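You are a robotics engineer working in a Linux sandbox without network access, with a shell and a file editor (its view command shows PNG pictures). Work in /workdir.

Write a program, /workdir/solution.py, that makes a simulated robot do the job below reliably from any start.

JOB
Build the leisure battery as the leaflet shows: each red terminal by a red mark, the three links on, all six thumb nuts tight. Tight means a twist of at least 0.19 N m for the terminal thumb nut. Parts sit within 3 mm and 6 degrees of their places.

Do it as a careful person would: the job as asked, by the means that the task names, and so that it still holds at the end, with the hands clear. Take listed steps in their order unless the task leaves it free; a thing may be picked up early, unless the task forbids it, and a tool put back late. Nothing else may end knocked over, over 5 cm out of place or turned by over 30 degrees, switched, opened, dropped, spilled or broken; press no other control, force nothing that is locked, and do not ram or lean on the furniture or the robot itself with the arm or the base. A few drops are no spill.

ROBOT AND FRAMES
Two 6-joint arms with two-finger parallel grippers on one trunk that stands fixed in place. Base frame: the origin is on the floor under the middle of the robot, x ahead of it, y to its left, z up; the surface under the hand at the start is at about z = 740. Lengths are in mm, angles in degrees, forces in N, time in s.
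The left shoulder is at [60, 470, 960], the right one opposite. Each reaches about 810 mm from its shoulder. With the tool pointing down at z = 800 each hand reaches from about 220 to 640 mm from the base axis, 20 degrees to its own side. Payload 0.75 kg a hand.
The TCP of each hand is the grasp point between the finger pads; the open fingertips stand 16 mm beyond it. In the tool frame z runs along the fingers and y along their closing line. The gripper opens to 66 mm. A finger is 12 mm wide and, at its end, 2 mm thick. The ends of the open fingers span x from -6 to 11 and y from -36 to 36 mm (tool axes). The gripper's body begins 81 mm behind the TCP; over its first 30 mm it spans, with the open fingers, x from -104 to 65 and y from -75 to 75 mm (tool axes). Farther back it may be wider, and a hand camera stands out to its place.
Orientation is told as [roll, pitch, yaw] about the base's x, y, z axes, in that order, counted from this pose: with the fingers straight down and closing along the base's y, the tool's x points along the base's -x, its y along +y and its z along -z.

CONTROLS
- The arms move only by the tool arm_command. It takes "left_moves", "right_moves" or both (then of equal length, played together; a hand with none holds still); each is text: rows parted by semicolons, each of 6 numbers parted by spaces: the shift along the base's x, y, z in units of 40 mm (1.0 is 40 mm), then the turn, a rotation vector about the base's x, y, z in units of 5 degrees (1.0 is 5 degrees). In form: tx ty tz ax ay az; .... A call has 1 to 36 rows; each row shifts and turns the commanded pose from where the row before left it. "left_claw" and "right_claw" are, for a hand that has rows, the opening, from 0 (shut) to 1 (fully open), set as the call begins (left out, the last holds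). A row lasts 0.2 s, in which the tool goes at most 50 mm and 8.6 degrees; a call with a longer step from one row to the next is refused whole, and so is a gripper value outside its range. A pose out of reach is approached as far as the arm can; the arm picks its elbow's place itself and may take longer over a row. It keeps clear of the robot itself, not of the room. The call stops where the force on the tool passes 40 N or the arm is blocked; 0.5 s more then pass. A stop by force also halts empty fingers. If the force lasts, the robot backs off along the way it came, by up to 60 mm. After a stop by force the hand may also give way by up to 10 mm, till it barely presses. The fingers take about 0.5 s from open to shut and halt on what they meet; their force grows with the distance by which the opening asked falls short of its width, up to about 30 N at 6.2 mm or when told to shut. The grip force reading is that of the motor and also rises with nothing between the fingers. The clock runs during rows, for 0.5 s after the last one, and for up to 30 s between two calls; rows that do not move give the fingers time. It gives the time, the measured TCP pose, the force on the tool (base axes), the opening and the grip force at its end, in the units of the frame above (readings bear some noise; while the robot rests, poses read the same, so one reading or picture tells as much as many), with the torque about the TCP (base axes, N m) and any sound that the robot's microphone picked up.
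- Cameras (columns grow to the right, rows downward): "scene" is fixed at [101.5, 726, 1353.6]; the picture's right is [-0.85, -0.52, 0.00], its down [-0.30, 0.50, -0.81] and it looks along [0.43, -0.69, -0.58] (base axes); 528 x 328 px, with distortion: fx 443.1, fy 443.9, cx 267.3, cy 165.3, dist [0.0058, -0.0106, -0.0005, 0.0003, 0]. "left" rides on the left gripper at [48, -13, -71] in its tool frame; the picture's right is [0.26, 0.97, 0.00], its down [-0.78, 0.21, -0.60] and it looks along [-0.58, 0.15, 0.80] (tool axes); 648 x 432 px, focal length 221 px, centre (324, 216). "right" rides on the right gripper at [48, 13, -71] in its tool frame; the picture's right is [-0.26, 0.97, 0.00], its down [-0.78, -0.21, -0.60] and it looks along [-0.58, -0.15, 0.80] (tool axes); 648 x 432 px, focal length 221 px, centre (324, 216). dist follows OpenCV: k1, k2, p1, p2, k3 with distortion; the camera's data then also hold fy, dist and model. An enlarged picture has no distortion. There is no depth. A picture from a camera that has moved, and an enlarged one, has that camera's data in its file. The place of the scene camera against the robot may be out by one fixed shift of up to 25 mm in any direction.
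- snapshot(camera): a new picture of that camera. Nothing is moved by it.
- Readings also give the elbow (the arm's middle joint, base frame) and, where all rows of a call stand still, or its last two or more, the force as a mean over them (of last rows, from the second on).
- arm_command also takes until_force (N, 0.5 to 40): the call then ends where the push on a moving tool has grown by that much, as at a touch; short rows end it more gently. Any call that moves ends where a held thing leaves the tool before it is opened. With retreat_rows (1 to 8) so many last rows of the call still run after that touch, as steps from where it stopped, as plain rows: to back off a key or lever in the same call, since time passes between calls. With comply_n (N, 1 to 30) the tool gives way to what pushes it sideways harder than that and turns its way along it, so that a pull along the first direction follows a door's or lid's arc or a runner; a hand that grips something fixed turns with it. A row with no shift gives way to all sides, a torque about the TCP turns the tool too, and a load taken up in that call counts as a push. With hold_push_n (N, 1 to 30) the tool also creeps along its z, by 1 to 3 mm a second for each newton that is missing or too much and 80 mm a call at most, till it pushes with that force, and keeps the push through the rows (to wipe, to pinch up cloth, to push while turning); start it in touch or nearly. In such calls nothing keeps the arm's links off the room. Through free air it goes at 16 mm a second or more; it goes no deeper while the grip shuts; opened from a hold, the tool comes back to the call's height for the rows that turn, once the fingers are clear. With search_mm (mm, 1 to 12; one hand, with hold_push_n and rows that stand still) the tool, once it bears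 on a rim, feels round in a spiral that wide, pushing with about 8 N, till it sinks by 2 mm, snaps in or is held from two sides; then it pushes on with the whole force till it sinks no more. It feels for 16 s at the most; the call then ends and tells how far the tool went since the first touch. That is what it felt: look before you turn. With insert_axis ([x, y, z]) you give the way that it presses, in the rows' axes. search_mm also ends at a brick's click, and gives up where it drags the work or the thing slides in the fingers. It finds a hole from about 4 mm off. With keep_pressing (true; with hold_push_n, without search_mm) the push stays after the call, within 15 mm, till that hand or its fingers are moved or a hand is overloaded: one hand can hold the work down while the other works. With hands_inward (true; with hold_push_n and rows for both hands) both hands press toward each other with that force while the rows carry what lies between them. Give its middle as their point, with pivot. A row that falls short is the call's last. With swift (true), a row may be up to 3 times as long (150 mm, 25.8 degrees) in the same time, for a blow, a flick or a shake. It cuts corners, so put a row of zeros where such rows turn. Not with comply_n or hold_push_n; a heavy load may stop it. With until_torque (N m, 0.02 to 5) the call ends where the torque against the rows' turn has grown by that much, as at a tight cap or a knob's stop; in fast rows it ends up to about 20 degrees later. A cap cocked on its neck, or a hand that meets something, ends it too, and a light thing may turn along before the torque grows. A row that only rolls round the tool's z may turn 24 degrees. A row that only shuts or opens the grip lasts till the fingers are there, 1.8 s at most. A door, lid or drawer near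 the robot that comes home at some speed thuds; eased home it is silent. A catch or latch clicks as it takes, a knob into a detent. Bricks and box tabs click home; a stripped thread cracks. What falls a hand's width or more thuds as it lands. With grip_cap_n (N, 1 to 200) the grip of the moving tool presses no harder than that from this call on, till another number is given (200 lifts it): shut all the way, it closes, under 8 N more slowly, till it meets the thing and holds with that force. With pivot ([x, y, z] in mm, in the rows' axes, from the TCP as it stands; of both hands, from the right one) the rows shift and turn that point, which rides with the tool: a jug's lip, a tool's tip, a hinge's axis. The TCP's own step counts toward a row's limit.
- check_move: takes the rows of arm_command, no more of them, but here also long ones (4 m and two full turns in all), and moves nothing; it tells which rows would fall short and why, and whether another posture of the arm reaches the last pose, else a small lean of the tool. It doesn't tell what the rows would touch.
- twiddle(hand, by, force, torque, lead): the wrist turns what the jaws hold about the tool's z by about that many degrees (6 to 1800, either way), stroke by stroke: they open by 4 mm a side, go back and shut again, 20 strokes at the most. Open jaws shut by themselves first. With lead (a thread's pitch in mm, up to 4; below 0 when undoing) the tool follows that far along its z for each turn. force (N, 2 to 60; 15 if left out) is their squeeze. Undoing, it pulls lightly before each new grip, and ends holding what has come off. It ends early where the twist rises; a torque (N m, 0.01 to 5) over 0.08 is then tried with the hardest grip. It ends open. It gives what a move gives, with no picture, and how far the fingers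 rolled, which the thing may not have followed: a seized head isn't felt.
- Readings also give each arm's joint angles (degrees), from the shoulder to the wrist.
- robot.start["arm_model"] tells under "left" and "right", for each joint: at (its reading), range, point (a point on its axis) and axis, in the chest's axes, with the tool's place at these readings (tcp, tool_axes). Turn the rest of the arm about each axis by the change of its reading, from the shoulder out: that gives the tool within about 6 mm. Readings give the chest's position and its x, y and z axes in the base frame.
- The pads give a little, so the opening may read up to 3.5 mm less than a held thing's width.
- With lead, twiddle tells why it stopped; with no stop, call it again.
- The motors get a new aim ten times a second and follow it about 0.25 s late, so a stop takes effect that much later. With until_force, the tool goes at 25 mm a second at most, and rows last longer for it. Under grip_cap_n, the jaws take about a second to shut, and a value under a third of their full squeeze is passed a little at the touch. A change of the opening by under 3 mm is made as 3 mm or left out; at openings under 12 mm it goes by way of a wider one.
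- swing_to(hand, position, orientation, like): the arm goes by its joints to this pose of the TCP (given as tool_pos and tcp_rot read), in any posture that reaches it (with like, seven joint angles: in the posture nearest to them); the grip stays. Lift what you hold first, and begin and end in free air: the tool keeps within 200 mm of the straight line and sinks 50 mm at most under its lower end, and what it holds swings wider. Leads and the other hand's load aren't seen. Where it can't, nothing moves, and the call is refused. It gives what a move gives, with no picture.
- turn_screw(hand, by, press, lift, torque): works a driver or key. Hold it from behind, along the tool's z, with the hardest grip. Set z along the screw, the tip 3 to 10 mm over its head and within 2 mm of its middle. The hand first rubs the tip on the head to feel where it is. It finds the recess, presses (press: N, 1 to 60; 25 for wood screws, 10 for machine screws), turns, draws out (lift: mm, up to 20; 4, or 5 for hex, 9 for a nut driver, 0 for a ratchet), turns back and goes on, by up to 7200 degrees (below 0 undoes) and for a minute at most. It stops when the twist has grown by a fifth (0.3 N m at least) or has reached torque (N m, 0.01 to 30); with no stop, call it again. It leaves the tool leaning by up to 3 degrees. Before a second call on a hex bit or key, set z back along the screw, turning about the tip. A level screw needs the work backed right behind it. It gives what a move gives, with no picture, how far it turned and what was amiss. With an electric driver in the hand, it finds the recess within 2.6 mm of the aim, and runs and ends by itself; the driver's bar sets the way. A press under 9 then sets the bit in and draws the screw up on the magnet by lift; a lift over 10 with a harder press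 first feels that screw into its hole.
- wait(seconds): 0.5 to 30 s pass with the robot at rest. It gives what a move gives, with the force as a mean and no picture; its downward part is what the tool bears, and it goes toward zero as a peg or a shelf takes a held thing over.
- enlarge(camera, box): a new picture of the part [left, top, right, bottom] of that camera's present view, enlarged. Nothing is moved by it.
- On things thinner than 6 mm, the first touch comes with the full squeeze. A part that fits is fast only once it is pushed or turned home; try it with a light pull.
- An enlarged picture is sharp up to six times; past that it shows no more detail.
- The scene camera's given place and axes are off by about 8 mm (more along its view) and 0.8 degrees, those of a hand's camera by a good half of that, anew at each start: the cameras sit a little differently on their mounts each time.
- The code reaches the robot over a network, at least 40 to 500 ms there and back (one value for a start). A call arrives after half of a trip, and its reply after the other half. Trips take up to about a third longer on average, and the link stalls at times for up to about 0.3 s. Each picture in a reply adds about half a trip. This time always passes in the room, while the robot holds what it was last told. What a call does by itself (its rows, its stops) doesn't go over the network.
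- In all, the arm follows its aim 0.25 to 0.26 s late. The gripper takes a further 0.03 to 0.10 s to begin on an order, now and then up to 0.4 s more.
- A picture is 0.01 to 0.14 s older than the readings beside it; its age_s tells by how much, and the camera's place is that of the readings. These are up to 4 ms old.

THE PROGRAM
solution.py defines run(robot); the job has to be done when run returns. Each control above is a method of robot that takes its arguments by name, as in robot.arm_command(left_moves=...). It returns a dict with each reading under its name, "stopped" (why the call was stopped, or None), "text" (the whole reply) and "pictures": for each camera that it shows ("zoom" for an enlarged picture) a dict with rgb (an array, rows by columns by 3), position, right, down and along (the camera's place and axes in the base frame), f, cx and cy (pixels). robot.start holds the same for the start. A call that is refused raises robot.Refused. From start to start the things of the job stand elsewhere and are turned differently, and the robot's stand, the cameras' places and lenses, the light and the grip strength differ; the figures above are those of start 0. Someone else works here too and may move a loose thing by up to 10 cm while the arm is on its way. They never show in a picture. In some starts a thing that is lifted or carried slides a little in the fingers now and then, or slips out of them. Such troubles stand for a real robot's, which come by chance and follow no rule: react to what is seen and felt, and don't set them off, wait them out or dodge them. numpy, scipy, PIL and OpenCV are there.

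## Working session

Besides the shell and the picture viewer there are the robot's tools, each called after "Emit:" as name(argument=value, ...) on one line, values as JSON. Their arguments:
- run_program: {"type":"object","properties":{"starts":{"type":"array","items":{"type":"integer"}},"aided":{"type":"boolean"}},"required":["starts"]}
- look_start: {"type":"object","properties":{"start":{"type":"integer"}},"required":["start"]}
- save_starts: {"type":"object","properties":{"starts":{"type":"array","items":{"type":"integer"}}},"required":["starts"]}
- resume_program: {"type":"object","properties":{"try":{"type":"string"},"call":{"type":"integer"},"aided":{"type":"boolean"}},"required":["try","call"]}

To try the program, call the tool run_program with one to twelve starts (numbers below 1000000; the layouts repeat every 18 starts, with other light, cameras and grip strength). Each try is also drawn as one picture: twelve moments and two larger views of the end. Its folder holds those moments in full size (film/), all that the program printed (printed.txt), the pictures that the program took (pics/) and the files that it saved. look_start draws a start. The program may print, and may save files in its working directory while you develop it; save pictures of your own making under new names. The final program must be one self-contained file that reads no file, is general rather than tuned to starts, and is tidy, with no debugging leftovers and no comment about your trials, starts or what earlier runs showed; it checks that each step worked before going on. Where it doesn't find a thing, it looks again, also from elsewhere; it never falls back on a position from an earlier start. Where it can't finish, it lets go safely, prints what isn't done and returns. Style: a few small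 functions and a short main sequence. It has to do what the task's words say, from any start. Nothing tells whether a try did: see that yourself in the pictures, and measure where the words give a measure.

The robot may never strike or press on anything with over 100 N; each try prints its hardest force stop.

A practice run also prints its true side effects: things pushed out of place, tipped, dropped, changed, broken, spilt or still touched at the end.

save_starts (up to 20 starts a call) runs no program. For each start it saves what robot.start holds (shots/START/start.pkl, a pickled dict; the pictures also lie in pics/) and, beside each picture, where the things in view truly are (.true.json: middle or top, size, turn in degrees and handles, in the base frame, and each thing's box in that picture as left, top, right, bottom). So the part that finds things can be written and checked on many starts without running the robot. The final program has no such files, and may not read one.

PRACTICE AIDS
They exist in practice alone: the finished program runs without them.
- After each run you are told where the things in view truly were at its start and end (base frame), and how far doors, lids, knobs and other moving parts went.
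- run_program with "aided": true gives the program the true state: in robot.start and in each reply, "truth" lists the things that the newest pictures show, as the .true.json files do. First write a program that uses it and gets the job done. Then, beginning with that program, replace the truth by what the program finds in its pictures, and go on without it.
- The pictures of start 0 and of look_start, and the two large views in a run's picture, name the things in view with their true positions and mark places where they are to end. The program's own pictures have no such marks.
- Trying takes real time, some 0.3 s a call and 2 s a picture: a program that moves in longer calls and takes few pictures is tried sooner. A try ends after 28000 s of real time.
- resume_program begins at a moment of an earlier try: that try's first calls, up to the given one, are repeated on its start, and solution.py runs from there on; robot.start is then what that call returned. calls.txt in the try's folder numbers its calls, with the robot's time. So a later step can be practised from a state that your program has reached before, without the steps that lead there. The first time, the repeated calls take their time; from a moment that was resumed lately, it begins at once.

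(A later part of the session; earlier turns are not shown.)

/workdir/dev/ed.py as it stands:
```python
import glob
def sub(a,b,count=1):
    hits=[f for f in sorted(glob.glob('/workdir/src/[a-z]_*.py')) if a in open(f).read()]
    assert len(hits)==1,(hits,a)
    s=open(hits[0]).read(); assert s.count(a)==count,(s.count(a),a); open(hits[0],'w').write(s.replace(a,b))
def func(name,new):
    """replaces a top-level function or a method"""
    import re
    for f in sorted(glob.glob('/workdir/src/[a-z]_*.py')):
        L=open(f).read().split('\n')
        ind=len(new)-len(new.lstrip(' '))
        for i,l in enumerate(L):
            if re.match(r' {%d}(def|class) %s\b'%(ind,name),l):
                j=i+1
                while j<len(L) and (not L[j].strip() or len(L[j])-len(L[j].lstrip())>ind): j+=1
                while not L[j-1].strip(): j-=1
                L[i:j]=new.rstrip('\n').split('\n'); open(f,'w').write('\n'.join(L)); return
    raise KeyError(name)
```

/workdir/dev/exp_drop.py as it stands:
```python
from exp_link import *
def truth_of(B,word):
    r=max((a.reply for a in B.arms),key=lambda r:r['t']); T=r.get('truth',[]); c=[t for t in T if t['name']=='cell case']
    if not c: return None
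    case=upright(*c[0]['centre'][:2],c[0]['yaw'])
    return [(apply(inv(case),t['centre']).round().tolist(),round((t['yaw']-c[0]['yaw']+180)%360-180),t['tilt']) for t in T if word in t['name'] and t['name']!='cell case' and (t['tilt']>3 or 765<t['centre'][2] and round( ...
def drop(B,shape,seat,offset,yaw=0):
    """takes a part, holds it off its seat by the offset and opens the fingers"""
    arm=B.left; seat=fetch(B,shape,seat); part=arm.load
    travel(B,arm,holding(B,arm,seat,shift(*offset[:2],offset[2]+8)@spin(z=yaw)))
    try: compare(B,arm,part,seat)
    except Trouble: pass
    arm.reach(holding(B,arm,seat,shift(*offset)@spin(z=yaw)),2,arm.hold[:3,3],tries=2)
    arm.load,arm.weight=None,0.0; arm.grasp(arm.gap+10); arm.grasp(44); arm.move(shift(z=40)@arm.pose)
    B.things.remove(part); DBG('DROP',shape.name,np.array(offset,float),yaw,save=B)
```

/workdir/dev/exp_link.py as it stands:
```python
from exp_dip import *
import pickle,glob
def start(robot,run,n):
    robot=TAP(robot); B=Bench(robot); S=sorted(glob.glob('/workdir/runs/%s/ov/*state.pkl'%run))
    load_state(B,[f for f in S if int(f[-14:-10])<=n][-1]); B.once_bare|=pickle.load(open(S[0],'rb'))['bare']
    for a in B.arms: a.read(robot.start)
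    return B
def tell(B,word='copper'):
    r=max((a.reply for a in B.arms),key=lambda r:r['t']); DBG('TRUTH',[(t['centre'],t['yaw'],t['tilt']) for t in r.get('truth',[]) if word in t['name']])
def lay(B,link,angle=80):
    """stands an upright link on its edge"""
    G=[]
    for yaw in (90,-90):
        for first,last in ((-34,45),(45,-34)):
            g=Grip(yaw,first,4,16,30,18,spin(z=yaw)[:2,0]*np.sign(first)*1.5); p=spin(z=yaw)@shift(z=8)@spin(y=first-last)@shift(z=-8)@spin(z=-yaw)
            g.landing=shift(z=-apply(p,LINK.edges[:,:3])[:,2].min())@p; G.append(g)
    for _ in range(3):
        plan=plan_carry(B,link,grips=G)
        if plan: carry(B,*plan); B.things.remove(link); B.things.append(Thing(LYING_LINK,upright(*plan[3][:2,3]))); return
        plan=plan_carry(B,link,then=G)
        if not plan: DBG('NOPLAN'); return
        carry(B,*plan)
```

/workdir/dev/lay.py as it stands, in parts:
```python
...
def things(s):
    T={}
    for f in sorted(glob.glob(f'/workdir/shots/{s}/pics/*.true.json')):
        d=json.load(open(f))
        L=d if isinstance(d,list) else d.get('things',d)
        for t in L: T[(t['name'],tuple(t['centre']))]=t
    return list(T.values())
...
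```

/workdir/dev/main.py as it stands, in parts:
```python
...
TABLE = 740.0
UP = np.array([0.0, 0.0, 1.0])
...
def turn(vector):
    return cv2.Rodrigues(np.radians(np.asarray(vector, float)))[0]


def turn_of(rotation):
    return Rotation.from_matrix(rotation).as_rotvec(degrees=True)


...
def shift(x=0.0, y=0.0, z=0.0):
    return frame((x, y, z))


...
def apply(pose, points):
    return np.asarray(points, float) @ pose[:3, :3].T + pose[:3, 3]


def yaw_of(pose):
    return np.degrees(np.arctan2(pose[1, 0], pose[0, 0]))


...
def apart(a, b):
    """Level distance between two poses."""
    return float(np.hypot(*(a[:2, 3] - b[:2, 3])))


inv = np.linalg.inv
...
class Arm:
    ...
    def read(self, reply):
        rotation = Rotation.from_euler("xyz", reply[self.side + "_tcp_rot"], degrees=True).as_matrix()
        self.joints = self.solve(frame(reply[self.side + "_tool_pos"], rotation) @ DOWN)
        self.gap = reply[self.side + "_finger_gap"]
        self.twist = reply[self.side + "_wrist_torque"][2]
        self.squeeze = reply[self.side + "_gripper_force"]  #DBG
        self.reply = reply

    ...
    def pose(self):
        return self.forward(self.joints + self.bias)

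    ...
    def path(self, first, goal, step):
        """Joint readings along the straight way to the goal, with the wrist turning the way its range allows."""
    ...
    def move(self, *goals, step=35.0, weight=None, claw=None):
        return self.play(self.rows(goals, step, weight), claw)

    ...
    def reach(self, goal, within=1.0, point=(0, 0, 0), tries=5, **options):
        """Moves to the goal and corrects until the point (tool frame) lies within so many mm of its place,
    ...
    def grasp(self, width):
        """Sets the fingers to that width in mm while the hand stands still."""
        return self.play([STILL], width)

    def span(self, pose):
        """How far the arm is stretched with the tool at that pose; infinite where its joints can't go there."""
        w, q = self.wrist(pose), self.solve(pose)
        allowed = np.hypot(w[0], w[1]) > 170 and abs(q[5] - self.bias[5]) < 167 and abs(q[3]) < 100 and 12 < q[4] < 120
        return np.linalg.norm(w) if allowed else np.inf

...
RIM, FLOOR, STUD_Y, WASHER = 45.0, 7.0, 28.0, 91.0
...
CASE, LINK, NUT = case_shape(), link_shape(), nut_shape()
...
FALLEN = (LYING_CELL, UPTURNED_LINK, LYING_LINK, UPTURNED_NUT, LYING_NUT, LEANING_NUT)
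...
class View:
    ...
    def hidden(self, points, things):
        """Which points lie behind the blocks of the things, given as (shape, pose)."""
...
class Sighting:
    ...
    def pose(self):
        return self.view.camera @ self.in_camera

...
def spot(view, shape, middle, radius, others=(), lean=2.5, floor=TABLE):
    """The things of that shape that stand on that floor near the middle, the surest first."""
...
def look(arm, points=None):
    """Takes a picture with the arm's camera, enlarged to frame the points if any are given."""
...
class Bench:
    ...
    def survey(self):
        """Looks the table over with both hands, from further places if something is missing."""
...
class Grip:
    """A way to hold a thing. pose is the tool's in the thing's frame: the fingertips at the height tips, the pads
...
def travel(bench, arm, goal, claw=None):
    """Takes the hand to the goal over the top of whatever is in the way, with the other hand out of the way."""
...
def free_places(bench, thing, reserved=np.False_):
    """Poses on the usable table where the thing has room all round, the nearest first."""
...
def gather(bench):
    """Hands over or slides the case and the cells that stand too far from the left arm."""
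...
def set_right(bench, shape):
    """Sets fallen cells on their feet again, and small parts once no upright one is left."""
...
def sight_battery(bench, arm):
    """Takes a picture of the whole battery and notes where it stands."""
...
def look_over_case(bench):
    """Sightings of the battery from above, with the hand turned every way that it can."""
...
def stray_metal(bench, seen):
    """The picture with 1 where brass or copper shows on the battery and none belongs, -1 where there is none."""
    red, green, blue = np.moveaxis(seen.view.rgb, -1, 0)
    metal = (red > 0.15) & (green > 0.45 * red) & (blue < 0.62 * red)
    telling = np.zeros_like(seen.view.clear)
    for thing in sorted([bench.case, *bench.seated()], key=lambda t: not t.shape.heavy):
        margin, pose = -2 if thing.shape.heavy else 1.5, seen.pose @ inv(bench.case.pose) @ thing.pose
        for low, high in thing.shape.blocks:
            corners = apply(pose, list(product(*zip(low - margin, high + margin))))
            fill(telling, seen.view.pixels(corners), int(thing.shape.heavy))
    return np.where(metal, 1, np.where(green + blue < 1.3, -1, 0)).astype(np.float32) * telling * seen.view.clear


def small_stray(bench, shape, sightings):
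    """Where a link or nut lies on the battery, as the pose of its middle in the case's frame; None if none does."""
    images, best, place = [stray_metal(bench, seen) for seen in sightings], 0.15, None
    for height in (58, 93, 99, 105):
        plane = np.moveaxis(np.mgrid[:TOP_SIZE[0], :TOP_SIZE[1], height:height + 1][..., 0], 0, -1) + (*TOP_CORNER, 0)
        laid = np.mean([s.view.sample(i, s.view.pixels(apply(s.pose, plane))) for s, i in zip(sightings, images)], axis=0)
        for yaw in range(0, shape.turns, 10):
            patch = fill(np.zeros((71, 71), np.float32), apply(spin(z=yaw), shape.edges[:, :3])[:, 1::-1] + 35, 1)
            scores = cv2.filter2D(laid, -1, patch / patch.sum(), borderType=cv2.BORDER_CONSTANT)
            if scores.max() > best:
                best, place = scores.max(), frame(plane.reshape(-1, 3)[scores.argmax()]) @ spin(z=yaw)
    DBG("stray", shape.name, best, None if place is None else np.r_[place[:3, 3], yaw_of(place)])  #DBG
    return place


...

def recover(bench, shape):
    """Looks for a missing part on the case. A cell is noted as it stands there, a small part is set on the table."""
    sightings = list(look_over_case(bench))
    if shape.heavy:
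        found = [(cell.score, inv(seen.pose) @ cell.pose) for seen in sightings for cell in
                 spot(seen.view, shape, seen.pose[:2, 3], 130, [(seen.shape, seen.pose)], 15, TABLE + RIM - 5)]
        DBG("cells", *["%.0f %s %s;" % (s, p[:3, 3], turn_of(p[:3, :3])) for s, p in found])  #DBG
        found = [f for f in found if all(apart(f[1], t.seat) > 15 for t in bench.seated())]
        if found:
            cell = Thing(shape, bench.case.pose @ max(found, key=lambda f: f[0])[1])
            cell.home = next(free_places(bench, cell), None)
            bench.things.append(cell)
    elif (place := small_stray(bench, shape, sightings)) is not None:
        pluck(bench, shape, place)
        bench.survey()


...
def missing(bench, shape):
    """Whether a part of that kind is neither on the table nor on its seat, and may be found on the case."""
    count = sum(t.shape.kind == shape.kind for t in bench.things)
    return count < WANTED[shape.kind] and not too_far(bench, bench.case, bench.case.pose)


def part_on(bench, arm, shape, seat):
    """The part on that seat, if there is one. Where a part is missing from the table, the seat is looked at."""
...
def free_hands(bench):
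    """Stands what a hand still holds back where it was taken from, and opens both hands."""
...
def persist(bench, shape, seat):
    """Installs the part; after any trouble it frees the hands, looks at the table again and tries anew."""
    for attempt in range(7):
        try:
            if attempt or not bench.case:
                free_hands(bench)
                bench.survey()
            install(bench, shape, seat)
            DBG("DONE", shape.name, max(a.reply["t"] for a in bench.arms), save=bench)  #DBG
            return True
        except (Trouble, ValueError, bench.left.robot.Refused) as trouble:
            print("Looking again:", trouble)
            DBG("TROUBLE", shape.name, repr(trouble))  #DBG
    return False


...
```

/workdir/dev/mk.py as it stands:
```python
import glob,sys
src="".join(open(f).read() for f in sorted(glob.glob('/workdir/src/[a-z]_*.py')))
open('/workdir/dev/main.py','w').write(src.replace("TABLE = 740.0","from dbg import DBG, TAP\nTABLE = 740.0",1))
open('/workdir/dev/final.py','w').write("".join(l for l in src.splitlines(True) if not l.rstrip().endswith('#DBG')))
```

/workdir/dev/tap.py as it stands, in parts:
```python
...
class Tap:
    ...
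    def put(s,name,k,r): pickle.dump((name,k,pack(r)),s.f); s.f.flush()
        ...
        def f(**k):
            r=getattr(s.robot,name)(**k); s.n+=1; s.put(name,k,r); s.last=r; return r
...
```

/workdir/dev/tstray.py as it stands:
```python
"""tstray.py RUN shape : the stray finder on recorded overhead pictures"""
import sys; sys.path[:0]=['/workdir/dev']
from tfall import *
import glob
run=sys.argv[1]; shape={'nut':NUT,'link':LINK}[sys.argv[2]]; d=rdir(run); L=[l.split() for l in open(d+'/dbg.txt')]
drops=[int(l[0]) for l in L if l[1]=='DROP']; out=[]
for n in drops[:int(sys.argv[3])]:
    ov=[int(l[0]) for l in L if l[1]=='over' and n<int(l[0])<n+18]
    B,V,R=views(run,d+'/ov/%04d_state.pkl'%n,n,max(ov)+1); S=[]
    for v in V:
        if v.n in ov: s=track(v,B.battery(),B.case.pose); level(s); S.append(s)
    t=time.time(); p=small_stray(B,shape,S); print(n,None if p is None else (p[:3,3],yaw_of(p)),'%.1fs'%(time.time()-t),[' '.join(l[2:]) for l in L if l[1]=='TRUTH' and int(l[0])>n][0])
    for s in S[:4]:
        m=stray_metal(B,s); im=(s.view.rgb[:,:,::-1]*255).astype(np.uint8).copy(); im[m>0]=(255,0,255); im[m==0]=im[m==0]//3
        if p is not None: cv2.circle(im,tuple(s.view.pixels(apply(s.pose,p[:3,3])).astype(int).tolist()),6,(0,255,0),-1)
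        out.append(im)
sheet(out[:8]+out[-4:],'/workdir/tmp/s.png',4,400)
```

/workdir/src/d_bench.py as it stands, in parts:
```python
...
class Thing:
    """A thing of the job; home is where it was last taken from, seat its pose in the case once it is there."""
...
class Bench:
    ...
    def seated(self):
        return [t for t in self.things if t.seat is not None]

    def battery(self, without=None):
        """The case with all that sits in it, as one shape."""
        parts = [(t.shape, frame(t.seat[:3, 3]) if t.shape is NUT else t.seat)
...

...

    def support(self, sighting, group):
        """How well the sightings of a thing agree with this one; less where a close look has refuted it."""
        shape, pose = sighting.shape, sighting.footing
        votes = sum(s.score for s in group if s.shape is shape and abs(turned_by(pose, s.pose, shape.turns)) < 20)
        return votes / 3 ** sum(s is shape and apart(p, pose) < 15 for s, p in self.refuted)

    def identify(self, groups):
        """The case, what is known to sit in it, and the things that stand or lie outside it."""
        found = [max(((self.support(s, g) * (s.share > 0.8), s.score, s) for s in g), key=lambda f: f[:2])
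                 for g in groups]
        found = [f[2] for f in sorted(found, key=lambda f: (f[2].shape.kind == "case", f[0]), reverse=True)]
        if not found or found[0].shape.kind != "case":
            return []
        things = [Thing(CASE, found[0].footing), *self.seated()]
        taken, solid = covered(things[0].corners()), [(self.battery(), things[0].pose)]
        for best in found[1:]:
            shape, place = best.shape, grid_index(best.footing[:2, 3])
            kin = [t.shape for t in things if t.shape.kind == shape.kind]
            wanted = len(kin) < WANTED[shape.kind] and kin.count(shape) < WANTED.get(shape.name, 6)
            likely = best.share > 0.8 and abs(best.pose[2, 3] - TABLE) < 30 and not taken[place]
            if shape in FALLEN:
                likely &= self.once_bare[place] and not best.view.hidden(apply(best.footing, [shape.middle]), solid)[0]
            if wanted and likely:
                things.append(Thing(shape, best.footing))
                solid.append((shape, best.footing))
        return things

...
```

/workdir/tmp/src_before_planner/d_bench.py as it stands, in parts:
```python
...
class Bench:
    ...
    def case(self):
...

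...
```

View /workdir/tmp/s.png

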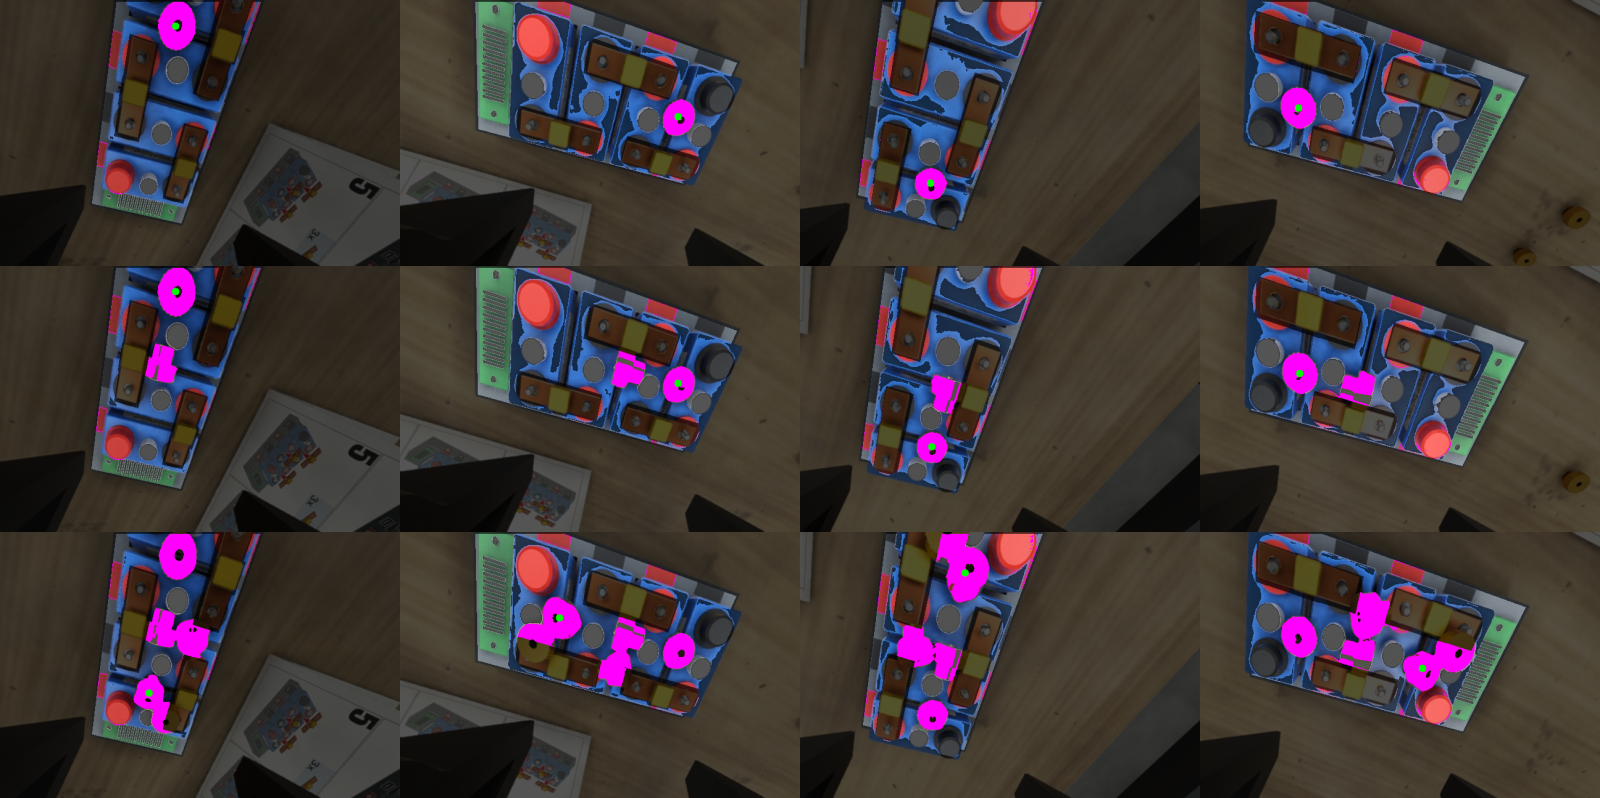

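```bash
cd /workdir; cat > tmp/e.py <<'EOF'
import sys; sys.path[:0]=['/workdir/dev']
from ed import *
sub("metal = (red > 0.15) & (green > 0.45 * red) & (blue < 0.62 * red)","metal = (red > 0.15) & (green > 0.45 * red) & (green < 1.1 * red) & (green > 1.35 * blue)")
sub("for height in (58, 93, 99, 105):","for height in (58, 97, 104):")
sub("0.15, None","0.1, None")
EOF
python3 tmp/e.py; python3 dev/mk.py; python3 dev/tstray.py 51_131 nut 6 | cut -c1-70
cat > solution.py <<'EOF'
import sys; sys.path[:0]=['/workdir/dev']
from exp_drop import *
def run(robot):
    B=start(robot,'051_start131',285)
    for k in range(7):
        try:
            if not missing(B,NUT): break
            recover(B,NUT)
        except (Trouble,ValueError) as e: DBG('TROUBLE',repr(e)); free_hands(B); B.survey()
        DBG('TRUTH',truth_of(B,'nut'))
        if sum(t.shape.kind=='nut' for t in B.things)>=5: break
EOF
tail -2 runs/051_start131/calls.txt
```

```text
18 (array([-65.,  -8.,  97.]), np.float64(0.0)) 0.1s [([-65.0, -6.0, 9
69 (array([-65.,  -8.,  97.]), np.float64(0.0)) 0.0s [([-65.0, -6.0, 9
121 (array([-66.,  -7.,  97.]), np.float64(0.0)) 0.1s [([-428.0, -382.
170 (array([32., -4., 97.]), np.float64(0.0)) 0.1s [([28.0, -4.0, 98.0
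219 (array([31., -4., 97.]), np.float64(0.0)) 0.1s [([28.0, -4.0, 98.0
272 (array([32., -4., 97.]), np.float64(0.0)) 0.1s [([28.0, -4.0, 98.0
724 1144.4 s arm_command
725 1144.5 s enlarge
```

Emit:
resume_program(try="051_start131", call=725, aided=true)

```text
start 131: the program ran to its end; ended at 2487 s after 654 calls; force stops 1, the hardest at 40 N; side effects: leisure nut on the floor; picture: runs/052_start131/film.png
truly, at the start (base frame, mm): cell case middle [500.0, 233.0, 764.0], turned -78.0 degrees; minus end cell middle [430.0, 565.0, 791.0], turned -95.0 degrees; link cell middle [342.0, 462.0, 789.0], turned -118.0 degrees; link cell middle [341.0, 284.0, 789.0], turned -36.0 degrees; plus end cell middle [603.0, 540.0, 791.0], turned -11.0 degrees; copper cell link middle [349.0, 178.0, 746.0], turned -52.0 degrees; copper cell link middle [479.0, 47.0, 746.0], turned -95.0 degrees; copper cell link middle [545.0, 8.0, 746.0], turned -105.0 degrees; terminal thumb nut middle [267.0, -125.0, 751.0], turned -123.0 degrees; terminal thumb nut middle [333.0, -85.0, 751.0], turned -7.0 degrees; terminal thumb nut middle [363.0, 5.0, 751.0], turned -109.0 degrees; terminal thumb nut middle [415.0, -13.0, 751.0], turned -55.0 degrees; terminal thumb nut middle [525.0, -141.0, 751.0], turned 28.0 degrees; terminal thumb nut middle [488.0, -23.0, 751.0], turned 12.0 degrees; large burner lid middle [380.0, -240.0, 747.0], turned -90.0 degrees; small burner crown middle [366.0, -327.0, 750.0], turned -130.0 degrees
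truly, at the end (base frame, mm): cell case middle [481.0, 256.0, 764.0], turned -78.0 degrees; minus end cell middle [464.0, 341.0, 798.0], turned -78.0 degrees; link cell middle [482.0, 251.0, 796.0], turned -79.0 degrees; link cell middle [472.0, 296.0, 796.0], turned 102.0 degrees; plus end cell middle [492.0, 205.0, 798.0], turned 102.0 degrees; copper cell link middle [497.0, 325.0, 837.0], turned -80.0 degrees; copper cell link middle [449.0, 268.0, 837.0], turned -78.0 degrees; copper cell link middle [515.0, 235.0, 837.0], turned -78.0 degrees; terminal thumb nut middle [382.0, 195.0, 752.0], turned -19.0 degrees; terminal thumb nut middle [469.0, 276.0, 838.0], turned -174.0 degrees; terminal thumb nut middle [587.0, 199.0, 752.0], turned -94.0 degrees; terminal thumb nut middle [587.0, 257.0, 752.0], turned -149.0 degrees; small burner crown middle [366.0, -327.0, 750.0], turned -130.0 degrees; large burner lid middle [380.0, -240.0, 747.0], turned -90.0 degrees; van hob middle [465.0, -590.0, 771.0], turned -90.0 degrees; pan support middle [515.0, -290.0, 764.0], turned -95.0 degrees
```

```bash
cd /workdir; grep -v " reach \| over " runs/052_start131/dbg.txt | cut -c1-300
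```

```text
13 stray nut 0.87 [32. -4. 97.  0.]
20 STOP left [485.8 227.6 873. ] stopped in row 4 (left hand): the force on the tool passed its limit at 40 N (the readings
21 pluck 12.30 165.00 0.00 [  1.    4.7 -13.9]
22 TROUBLE Trouble('the nut slipped out of the fingers')
90 survey 3 40 case 477 257 -78; nut 534 302 0; nut 536 376 -0; [-0.3  0.  -0.1  1.6  1.8 -3.5] [ 0.9 -0.1  0.4 -2.1  0.1 -1.9]
90 TRUTH [([29.0, -6.0, 97.0], 36, 33), ([-428.0, -382.0, -729.0], 103, 180), ([-66.0, -5.0, 98.0], -123, 180), ([-22.0, -7.0, 99.0], -92, 90), ([-17.0, 21.0, 99.0], -59, 59)]
103 stray nut 0.87 [32. -7. 97.  0.]
111 STOP left [483.6 230.7 868.5] stopped in row 2 (left hand): the held thing left the tool; the commanded pose is now the 
111 pluck 12.10 -75.00 0.00 [-3.7  2.  -9.4]
112 TROUBLE Trouble('the nut slipped out of the fingers')
180 survey 4 40 case 477 258 -78; [-0.3  0.  -0.1  1.6  1.8 -3.5] [ 0.9 -0.1  0.4 -2.1  0.1 -1.9]
180 TRUTH [([28.0, -7.0, 97.0], 32, 32), ([-428.0, -382.0, -729.0], 103, 180), ([-66.0, -5.0, 98.0], -123, 180), ([-22.0, -7.0, 99.0], -92, 90), ([42.0, 17.0, 105.0], -71, 4), ([-17.0, 21.0, 99.0], -59, 60)]
193 stray nut 0.86 [32. -8. 97.  0.]
201 pluck 12.10 -15.00 0.00 [-3.6 -8.2  2.7]
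202 TROUBLE Trouble('the nut slipped out of the fingers')
270 survey 5 40 case 477 258 -78; [-0.3  0.  -0.1  1.6  1.8 -3.5] [ 0.9 -0.1  0.4 -2.1  0.1 -1.9]
270 TRUTH [([29.0, -14.0, 98.0], 35, 27), ([-428.0, -382.0, -729.0], 103, 180), ([-66.0, -5.0, 98.0], -123, 180), ([-22.0, -7.0, 99.0], -92, 90), ([41.0, 17.0, 107.0], -38, 63), ([-17.0, 21.0, 99.0], -59, 60)]
283 stray nut 0.85 [ 32. -16.  97.   0.]
292 pluck 12.10 -30.00 25.10 [ 0.5 -1.1 -0.6]
296 put 0.98 47 [0.  1.4 4.3] 5.42
367 survey 6 40 case 477 258 -78; lying nut 377 191 -109; nut 535 305 -0; nut 534 378 -0; [-0.3  0.  -0.1  1.6  1.8 -3.5] [ 0.9 -0.1  0.4 -2.1  0.1 -1.9]
367 TRUTH [([39.0, -110.0, 12.0], 59, 90), ([-428.0, -382.0, -729.0], 103, 180), ([-66.0, -5.0, 98.0], -123, 180), ([-22.0, -7.0, 99.0], -92, 90), ([41.0, 17.0, 107.0], -36, 66), ([-17.0, 21.0, 99.0], -59, 60)]
380 stray nut 0.84 [-20.  19.  97.   0.]
388 pluck 0.00 180.00 23.80 [ 3.7  1.8 -0.6]
392 put 0.67 46 [-5.3  2.8 -2.3] 3.51
463 survey 7 40 case 476 257 -78; lying nut 376 191 -110; leaning nut 581 264 101; [-0.3  0.  -0.1  1.6  1.8 -3.5] [ 0.9 -0.1  0.4 -2.1  0.1 -1.9]
463 TRUTH [([39.0, -110.0, 12.0], 59, 90), ([-428.0, -382.0, -729.0], 103, 180), ([-66.0, -5.0, 98.0], -123, 180), ([-22.0, -8.0, 98.0], -96, 74), ([42.0, 17.0, 107.0], -36, 64), ([21.0, 104.0, 12.0], -71, 68)]
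476 stray nut 0.79 [-66.  -6.  97.   0.]
485 pluck 0.00 -165.00 23.50 [-0.8  1.1  1.1]
489 put 0.54 39 [-7.9 -3.7 14.2] 0.57
560 survey 8 40 case 477 258 -78; lying nut 376 191 -110; upturned nut 459 406 -0; leaning nut 581 264 98; [-0.3  0.  -0.1  1.6  1.8 -3.5] [ 0.9 -0.1  0.4 -2.1  0.1 -1.9]
560 TRUTH [([39.0, -110.0, 12.0], 59, 90), ([-428.0, -382.0, -729.0], 103, 180), ([-148.0, 14.0, 11.0], -122, 180), ([-22.0, -8.0, 98.0], -96, 73), ([42.0, 17.0, 107.0], -36, 63), ([21.0, 104.0, 12.0], -71, 68)]
573 stray nut 0.49 [43. 15. 97.  0.]
579 pluck 12.30 -90.00 25.90 [-1.8  1.4 -0.9]
583 put 0.45 53 [-5.  -3.8  1.1] 1.69
654 survey 9 40 case 477 257 -78; leaning nut 580 263 104; lying nut 376 191 -110; upturned nut 459 406 0; lying nut 578 201 175; leaning nut 605 204 2; [-0.3  0.  -0.1  1.6  1.8 -3.5] [ 0.9 -0.1  0.4 -2.1  0.1 -1.9]
654 TRUTH [([39.0, -110.0, 12.0], 59, 90), ([-428.0, -382.0, -729.0], 103, 180), ([-148.0, 14.0, 11.0], -122, 180), ([-22.0, -8.0, 98.0], -96, 73), ([78.0, 92.0, 12.0], -16, 90), ([21.0, 104.0, 12.0], -71, 68)]
```

```bash
cd /workdir; cat > tmp/e.py <<'EOF'
import sys; sys.path[:0]=['/workdir/dev']
from ed import *
func("pluck",'''def pocket_grips(bench, shape, place):
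    """Grips on a part that lies on the battery, each as low as the posts round it allow, the lowest first."""
    blocks, grips = bench.battery().blocks, []
    for yaw, aside in product(range(0, 360, 15) if shape is NUT else (0, 180), (0, -3, 3)):
        grip = Grip(yaw, 0, -6, 8, 36, 25, turn((0, 0, yaw))[:2, 0] * aside)
        fingers = [(x, s * y, z) for x, s, (y, z) in product((-2, 3, 9), (1, -1), ((13, 16), (20, 16), (25, 4)))]
        points = apply(place @ grip.pose, fingers)[:, None]
        over = ((points > blocks[:, 0] - 1) & (points < blocks[:, 1] + 1))[..., :2].all(2)
        rise = max((over * (blocks[:, 1, 2] + 0.5 - points[..., 2])).max(), 0)
        grip.pose, grip.awkward = shift(z=rise) @ grip.pose, rise + abs(aside)
        if bench.left.span(bench.case.pose @ place @ shift(z=40) @ grip.pose) < 590:
            grips.append(grip)
    return sorted(grips, key=lambda grip: grip.awkward)


def pluck(bench, shape, place, grip):
    """Takes a link or nut off the battery, however it lies, and lets it down on the table. Tells if it got hold."""
    arm, tool = bench.left, place @ grip.pose
    travel(bench, arm, bench.case.pose @ shift(z=35) @ tool, claw=grip.opening)
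    sight_battery(bench, arm)
    arm.reach(bench.case.pose @ shift(z=20) @ tool, 1.5, (0, 0, 12), tries=2)
    arm.reach(bench.case.pose @ tool, 1.2, (0, 0, 12), tries=3, step=6)
    arm.grasp(0)
    DBG("pluck", grip.awkward, yaw_of(tool), arm.gap, (inv(bench.case.pose @ tool) @ arm.pose)[:3, 3])  #DBG
    if arm.gap < grip.width:
        return False
    part = Thing(shape, bench.case.pose @ place @ shift(z=-12))
    part.home = next(free_places(bench, part))
    arm.load, arm.grip, arm.hold = part, grip, inv(arm.pose) @ part.pose
    arm.move(shift(z=30) @ arm.pose, step=6)
    put(bench, arm, part.home)
    return True
''')
func("recover",'''def recover_small(bench, shape):
    """Brings a link or nut that lies on the battery back to the table, trying several grips."""
    for attempt in range(4):
        place = small_stray(bench, shape, list(look_over_case(bench)))
        grips = [] if place is None else pocket_grips(bench, shape, place)
        if not grips or pluck(bench, shape, place, grips[attempt ** 2 % len(grips)]):
            break
    bench.survey()


def recover_cell(bench, shape):
    """Looks for a cell that stands askew on the case's rim, and notes it among the loose things."""
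    found = [(cell.score, inv(seen.pose) @ cell.pose) for seen in look_over_case(bench) for cell in
             spot(seen.view, shape, seen.pose[:2, 3], 130, [(seen.shape, seen.pose)], 15, TABLE + RIM - 5)]
    DBG("cells", *["%.0f %s %s;" % (s, p[:3, 3], turn_of(p[:3, :3])) for s, p in found])  #DBG
    found = [f for f in found if all(apart(f[1], t.seat) > 15 for t in bench.seated())]
    if found:
        cell = Thing(shape, bench.case.pose @ max(found, key=lambda f: f[0])[1])
        cell.home = next(free_places(bench, cell))
        bench.things.append(cell)
''')
sub("            recover(bench, shape)\n","            (recover_cell if shape.heavy else recover_small)(bench, shape)\n")
sub("except (Trouble, ValueError, bench.left.robot.Refused) as trouble:","except (Trouble, ValueError, StopIteration, bench.left.robot.Refused) as trouble:")
sub("""        return votes / 3 ** sum(s is shape and apart(p, pose) < 15 for s, p in self.refuted)
""","""        return votes / 3 ** self.doubts(shape, pose)
""")
sub("""    def support(self, sighting, group):""",'''    def doubts(self, shape, pose):
        """How often a close look has found no such thing at that place."""
        return sum(s is shape and apart(p, pose) < 15 for s, p in self.refuted)

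    def support(self, sighting, group):''')
sub("""            if shape in FALLEN:
                likely &= self.once_bare[place] and not best.view.hidden(apply(best.footing, [shape.middle]), solid)[0]
            if wanted and likely:""","""            hidden = self.case and best.view.hidden(apply(best.footing, [shape.middle]), solid)[0]
            if wanted and likely and not hidden and (shape not in FALLEN or self.once_bare[place]):""")
sub("""    count = sum(t.shape.kind == shape.kind for t in bench.things)
    return count""","""    count = sum(t.shape.kind == shape.kind and not bench.doubts(t.shape, t.pose) for t in bench.things)
    return count""")
EOF
python3 tmp/e.py; python3 dev/mk.py; grep -n "def identify" -A20 src/d_bench.py
cat >> dev/exp_drop.py <<'EOF'
def cycle(B,shape,seat,offsets,word):
    for off in offsets:
        for attempt in range(4):
            try:
                if attempt: free_hands(B); B.survey()
                if missing(B,shape): (recover_cell if shape.heavy else recover_small)(B,shape)
                set_right(B,shape); gather(B)
                drop(B,shape,seat,off[:3],off[3]); B.left.read(B.left.robot.wait(seconds=1)) if False else None
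                v=look(B.left); r=B.left.robot.last if hasattr(B.left.robot,'last') else None
                DBG('TRUTH',truth_of(B,word)); break
            except (Trouble,ValueError,StopIteration) as e: DBG('TROUBLE',repr(e))
        else: DBG('GAVE UP'); return
EOF
cat dev/tap.py
```

```text
131:    def identify(self, groups):
132-        """The case, what is known to sit in it, and the things that stand or lie outside it."""
133-        found = [max(((self.support(s, g) * (s.share > 0.8), s.score, s) for s in g), key=lambda f: f[:2])
134-                 for g in groups]
135-        found = [f[2] for f in sorted(found, key=lambda f: (f[2].shape.kind == "case", f[0]), reverse=True)]
136-        if not found or found[0].shape.kind != "case":
137-            return []
138-        things = [Thing(CASE, found[0].footing), *self.seated()]
139-        taken, solid = covered(things[0].corners()), [(self.battery(), things[0].pose)]
140-        for best in found[1:]:
141-            shape, place = best.shape, grid_index(best.footing[:2, 3])
142-            kin = [t.shape for t in things if t.shape.kind == shape.kind]
143-            wanted = len(kin) < WANTED[shape.kind] and kin.count(shape) < WANTED.get(shape.name, 6)
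144-            likely = best.share > 0.8 and abs(best.pose[2, 3] - TABLE) < 30 and not taken[place]
145-            hidden = self.case and best.view.hidden(apply(best.footing, [shape.middle]), solid)[0]
146-            if wanted and likely and not hidden and (shape not in FALLEN or self.once_bare[place]):
147-                things.append(Thing(shape, best.footing))
148-                solid.append((shape, best.footing))
149-        return things
150-
151-    def map_table(self, views):
"""records every call, for offline replay"""
import pickle, numpy as np, cv2, time, glob, copy
def pack(r):
    r=dict(r)
    if r.get('pictures'):
        r['pictures']={k:{**P,'rgb':cv2.imencode('.png',np.asarray(P['rgb']),[cv2.IMWRITE_PNG_COMPRESSION,1])[1]} for k,P in r['pictures'].items()}
    return r
def unpack(r):
    r=dict(r)
    if r.get('pictures'):
        r['pictures']={k:{**P,'rgb':cv2.imdecode(P['rgb'],cv2.IMREAD_COLOR)} for k,P in r['pictures'].items()}
    return r
class Tap:
    def __init__(s,robot):
        s.robot=robot; s.start=robot.start; s.Refused=robot.Refused; s.f=open('tap.pkl','wb'); s.n=0; s.put('start',{},robot.start); s.last=robot.start
    def put(s,name,k,r): pickle.dump((name,k,pack(r)),s.f); s.f.flush()
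    def note(s,**k): s.put('note',k,{})
    def __getattr__(s,name):
        def f(**k):
            r=getattr(s.robot,name)(**k); s.n+=1; s.put(name,k,r); s.last=r; return r
        return f
def rundir(n): return glob.glob(f'/workdir/runs/{int(n):03d}_*')[0]
def records(n):
    out=[]
    with open(rundir(n)+'/tap.pkl','rb') as f:
        while True:
            try: out.append(pickle.load(f))
            except (EOFError,pickle.UnpicklingError): return out
```

```bash
cd /workdir; python3 - <<'EOF'
s=open('dev/exp_drop.py').read()
s=s.replace("drop(B,shape,seat,off[:3],off[3]); B.left.read(B.left.robot.wait(seconds=1)) if False else None","drop(B,shape,seat,off[:3],off[3])")
s=s.replace("v=look(B.left); r=B.left.robot.last if hasattr(B.left.robot,'last') else None","look(B.left)")
s=s.replace("r=max((a.reply for a in B.arms),key=lambda r:r['t']); T=","r=B.left.robot.last; T=")
s=s.replace("if missing(B,shape): (recover_cell","if part:=part_on(B,B.left,shape,seat): DBG('ON SEAT'); part.seat=None\n                if missing(B,shape): (recover_cell")
open('dev/exp_drop.py','w').write(s)
EOF
cat > solution.py <<'EOF'
import sys; sys.path[:0]=['/workdir/dev']
from exp_drop import *
def run(robot):
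    B=start(robot,'048_start127',161)
    cycle(B,*STEPS[3],[(18,0,60,0),(8,-3,52,0),(18,12,60,5),(3,0,54,0),(30,-10,60,-10),(14,2,60,0)],'cell')
    print(persist(B,*STEPS[3]))
EOF
```

```text
(no output)
```

Emit:
resume_program(try="048_start127", call=161, aided=true)

```text
start 127: the program ran to its end; ended at 2007 s after 821 calls; force stops 0; side effects: none; picture: runs/053_start127/film.png
truly, at the start (base frame, mm): cell case middle [483.0, 200.0, 764.0], turned 71.0 degrees; minus end cell middle [338.0, 416.0, 791.0], turned -29.0 degrees; link cell middle [338.0, 251.0, 789.0], turned -25.0 degrees; link cell middle [431.0, 7.0, 789.0], turned -148.0 degrees; plus end cell middle [546.0, 444.0, 791.0], turned -83.0 degrees; copper cell link middle [337.0, 41.0, 746.0], turned -146.0 degrees; copper cell link middle [392.0, -104.0, 746.0], turned -72.0 degrees; copper cell link middle [549.0, -47.0, 746.0], turned 139.0 degrees; terminal thumb nut middle [406.0, -292.0, 751.0], turned -116.0 degrees; terminal thumb nut middle [319.0, -234.0, 751.0], turned -77.0 degrees; terminal thumb nut middle [590.0, -132.0, 751.0], turned -158.0 degrees; terminal thumb nut middle [414.0, -180.0, 751.0], turned -72.0 degrees; terminal thumb nut middle [488.0, -275.0, 751.0], turned 150.0 degrees; terminal thumb nut middle [616.0, -179.0, 751.0], turned -77.0 degrees; large burner lid middle [380.0, -390.0, 747.0], turned -90.0 degrees; pan support middle [515.0, -440.0, 764.0], turned -95.0 degrees
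truly, at the end (base frame, mm): cell case middle [454.0, 219.0, 764.0], turned 71.0 degrees; minus end cell middle [427.0, 137.0, 798.0], turned 71.0 degrees; link cell middle [456.0, 223.0, 796.0], turned 71.0 degrees; link cell middle [442.0, 181.0, 796.0], turned -109.0 degrees; plus end cell middle [462.0, 271.0, 812.0], turned -109.0 degrees; copper cell link middle [309.0, -67.0, 746.0], turned -147.0 degrees; copper cell link middle [392.0, -104.0, 746.0], turned -72.0 degrees; copper cell link middle [549.0, -47.0, 746.0], turned 139.0 degrees; terminal thumb nut middle [406.0, -292.0, 751.0], turned -116.0 degrees; terminal thumb nut middle [319.0, -234.0, 751.0], turned -77.0 degrees; terminal thumb nut middle [590.0, -132.0, 751.0], turned -158.0 degrees; terminal thumb nut middle [414.0, -180.0, 751.0], turned -72.0 degrees; terminal thumb nut middle [488.0, -275.0, 751.0], turned 150.0 degrees; terminal thumb nut middle [616.0, -179.0, 751.0], turned -77.0 degrees; small burner crown middle [366.0, -477.0, 750.0], turned -130.0 degrees; large burner lid middle [380.0, -390.0, 747.0], turned -90.0 degrees
Looking again: no loose plus cell is to be seen
Looking again: no loose plus cell is to be seen
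Looking again: no loose plus cell is to be seen
Looking again: no loose plus cell is to be seen
Looking again: no loose plus cell is to be seen
Looking again: no loose plus cell is to be seen
Looking again: no loose plus cell is to be seen
False
```

```bash
cd /workdir; grep -v " reach \| over \| lower \| slide " runs/053_start127/dbg.txt | cut -c1-230
```

```text
0 fetch plus cell 0.71 [548.7 443.4]
3 locate plus cell 0.99 117 [3.1 0.6 0.5] [-0.  -0.2]
5 locate plus cell 1.00 108 [0.3 0.4 0.1] [-0.1 -0.3]
8 grasp plus cell 15.70 26.80 [ 0.5 -0.2  0.8]
12 compare 0.99 79 0.93 321 err [-22.    4.3  69.3] [1.6 0.7 0.2] case [-2.  -1.5  0.3] hold [ 0.7  0.6 99.9]
16 DROP plus cell [18.  0. 60.] 0
17 TRUTH [([46.0, 0.0, 89.0], -180, 28)]
20 compare 0.25 101 0.67 268 err [-8.5 -0.3 -2.2] [ 0.4 -0.2 -0.3] case [-0.4 -0.3 -1.1] hold [  3.4   8.1 143.7]
33 cells 21 [70.4 -0.2 43.7] [-44.8   0.7 174.3]; 29 [71.3 -1.  44.4] [-44.5   1.  174.4]; 26 [70.5 -1.3 42.5] [-43.2   1.7 174.7]; 8 [-85.2   0.2  10.1] [ 0.  -0.3 -0.6]; 6 [-43.5   1.3  10. ] [  4.8  -1.6 179.4]; 28 [70.9  0.3 4
33 fetch plus cell 17.99 [486.4 284.7]
36 locate plus cell 0.98 107 [-0.8 -0.9  0.1] [ -9.7 -26.4]
38 locate plus cell 0.99 99 [-0.2  0.2  0.1] [ -9.7 -26.4]
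40 grasp plus cell 15.70 27.20 [ 0.3 -0.2  0.9]
45 compare 0.97 79 0.86 322 err [-10.5   4.7  61.8] [-0.8 -1.6 -0.3] case [ 0.2  0.8 -1.3] hold [ 2.7 -0.4 99.7]
50 DROP plus cell [ 8. -3. 52.] 0
51 TRUTH [([52.0, 9.0, 72.0], -180, 29)]
54 compare 0.32 110 0.72 239 err [-5.9 -0.8  1.4] [ 0.1 -0.5  9.4] case [-0.6  0.5 -0.2] hold [  0.9   6.5 133.1]
67 cells 6 [ 1.   2.7 10.7] [1.2 1.7 1. ];
67 TROUBLE Trouble('no loose plus cell is to be seen')
133 survey 2 40 case 458 219 72; nut 595 -133 0; link 397 -105 108; nut 418 -180 -0; nut 323 -235 -0; nut 492 -275 0; link 314 -69 33; nut 620 -180 -0; nut 410 -293 -0; link 554 -48 139; [ 0.9 -0.2 -0.1 -2.8 -0.8  0.5] [-0.7  0.1 
136 compare 0.34 111 0.77 245 err [ 0.4 -1.9  7.6] [-0.1 -0.3 -2.1] case [ 0.2 -1.3 -0.3] hold [  5.2  -0.5 132.3]
149 cells 4 [ 1.6 -3.4  9. ] [-2.4  1.7 -0.5]; 9 [-43.1   2.1   9.3] [  3.7  -2.4 179.3];
149 TROUBLE Trouble('no loose plus cell is to be seen')
215 survey 3 40 case 458 219 72; nut 595 -132 0; nut 323 -235 -0; nut 492 -275 0; link 314 -67 32; link 397 -105 107; nut 419 -180 -0; nut 410 -292 0; nut 621 -179 -0; link 553 -48 139; [ 0.9 -0.2 -0.1 -2.8 -0.8  0.5] [-0.7  0.1 -
218 compare 0.35 115 0.75 244 err [-3.7 -1.   4.9] [ 0.1 -0.4  7.1] case [-0.2 -0.9 -0.5] hold [  2.6  -0.1 135.1]
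231 cells 5 [ 0.9 -4.   9.2] [-2.9  2.1 -0.5]; 8 [-43.    2.3   9.2] [  3.6  -2.6 179.2]; 6 [-0.4  5.   7.8] [ 3.5  3.6 -0.2];
231 TROUBLE Trouble('no loose plus cell is to be seen')
297 survey 4 40 case 457 219 72; nut 418 -180 -0; nut 595 -133 -0; nut 323 -235 -1; nut 492 -275 0; link 397 -104 107; nut 411 -292 -0; nut 620 -180 0; link 314 -69 33; link 554 -48 139; [ 0.9 -0.2 -0.1 -2.8 -0.8  0.5] [-0.7  0.1 
300 compare 0.32 109 0.75 240 err [-4.9 -0.5  2.9] [ 0.1 -0.4  8.3] case [ 0.7 -1.5 -0.6] hold [  1.4   5.3 135.5]
313 cells 14 [-42.7   1.4   9.3] [  3.2  -1.7 179.5];
313 TROUBLE Trouble('no loose plus cell is to be seen')
313 GAVE UP
316 compare 0.34 111 0.69 250 err [ 0.1 -2.4  6.7] [-0.4 -0.2 -1.6] case [0.  0.7 0.2] hold [  5.7   3.7 128.2]
329 cells 6 [ 1.9 -3.2  8.7] [-2.3  1.5 -0.4]; 9 [-43.2   1.3   9. ] [  3.7  -1.6 179.4];
329 TROUBLE plus cell Trouble('no loose plus cell is to be seen')
395 survey 5 40 case 459 219 71; nut 593 -131 0; nut 492 -275 -0; nut 323 -235 0; nut 620 -180 -1; nut 418 -180 -8; nut 410 -292 0; link 397 -105 108; link 313 -70 34; link 554 -48 138; [ 0.9 -0.2 -0.1 -2.8 -0.8  0.5] [-0.7  0.1 -
398 compare 0.32 113 0.72 241 err [-4.  -1.3  4.6] [-0.  -0.5  7.7] case [-1.3 -1.1 -0.4] hold [  4.5   1.9 133.2]
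411 cells 4 [ 1.9 -4.2  9.4] [-3.   1.3 -0.5]; 12 [-2.4  6.2  8.2] [ 4.4  5.  -0.1]; 12 [-43.2   1.2   9. ] [  3.8  -1.4 179.5];
411 TROUBLE plus cell Trouble('no loose plus cell is to be seen')
477 survey 6 40 case 459 219 71; nut 419 -180 -0; nut 323 -235 0; nut 492 -275 0; link 315 -67 33; link 397 -105 108; nut 410 -293 -0; nut 595 -133 0; nut 621 -180 0; link 554 -48 139; [ 0.9 -0.2 -0.1 -2.8 -0.8  0.5] [-0.7  0.1 -0
480 compare 0.35 112 0.73 250 err [-4.3 -1.3  3.6] [ 0.1 -0.4  7.6] case [-1.  -1.  -0.3] hold [  5.9   3.  136.8]
493 cells 11 [-5.7  5.5  8.2] [ 3.9  7.4 -0. ];
493 TROUBLE plus cell Trouble('no loose plus cell is to be seen')
559 survey 7 40 case 457 219 72; nut 418 -180 -0; nut 323 -235 -0; link 397 -104 107; nut 492 -275 0; nut 595 -133 -0; nut 410 -293 0; link 554 -48 139; link 314 -69 33; nut 620 -180 0; [ 0.9 -0.2 -0.1 -2.8 -0.8  0.5] [-0.7  0.1 -
562 compare 0.32 111 0.76 242 err [-4.7 -1.2  3.1] [-0.  -0.2  7.8] case [ 1.1 -1.6 -0.5] hold [  3.1   3.6 136. ]
575 cells 7 [ 1.8 -2.5  8.4] [-1.8  1.6 -0.3];
575 TROUBLE plus cell Trouble('no loose plus cell is to be seen')
641 survey 8 40 case 458 218 71; nut 595 -132 -0; nut 410 -293 0; nut 621 -180 -0; link 314 -68 33; nut 322 -235 5; link 397 -105 108; nut 419 -180 4; nut 492 -275 -0; link 554 -48 139; [ 0.9 -0.2 -0.1 -2.8 -0.8  0.5] [-0.7  0.1 -
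644 compare 0.34 111 0.76 230 err [-4.2 -0.9  4.5] [-0.  -0.3  7.8] case [-0.1 -0.4 -0.5] hold [  0.5   1.4 133.8]
657 cells
657 TROUBLE plus cell Trouble('no loose plus cell is to be seen')
723 survey 9 40 case 459 218 71; nut 418 -180 0; nut 323 -235 0; link 397 -105 108; nut 492 -275 -0; link 314 -69 34; nut 595 -132 -0; nut 410 -293 0; nut 621 -180 -0; link 554 -49 139; [ 0.9 -0.2 -0.1 -2.8 -0.8  0.5] [-0.7  0.1 -
726 compare 0.34 112 0.75 252 err [-4.5 -0.9  4.4] [ 0.2 -0.4  7.7] case [-1.  -0.6 -0.7] hold [  5.    5.4 135.3]
739 cells 10 [-5.8  5.2  8.4] [ 3.7  7.5 -0. ];
739 TROUBLE plus cell Trouble('no loose plus cell is to be seen')
805 survey 10 40 case 459 218 71; link 397 -105 108; nut 418 -180 0; nut 492 -275 -0; nut 594 -132 0; nut 323 -235 0; link 314 -69 33; nut 410 -292 0; link 554 -48 139; nut 620 -180 -0; [ 0.9 -0.2 -0.1 -2.8 -0.8  0.5] [-0.7  0.1 -
808 compare 0.31 107 0.73 244 err [ 0.7 -1.9  6.7] [-0.2 -0.2 -2.5] case [-1.3 -0.9 -0.4] hold [  6.1  -3.6 130.9]
821 cells 5 [ 1.7 -3.1  8.9] [-2.2  1.5 -0.4];
821 TROUBLE plus cell Trouble('no loose plus cell is to be seen')
```

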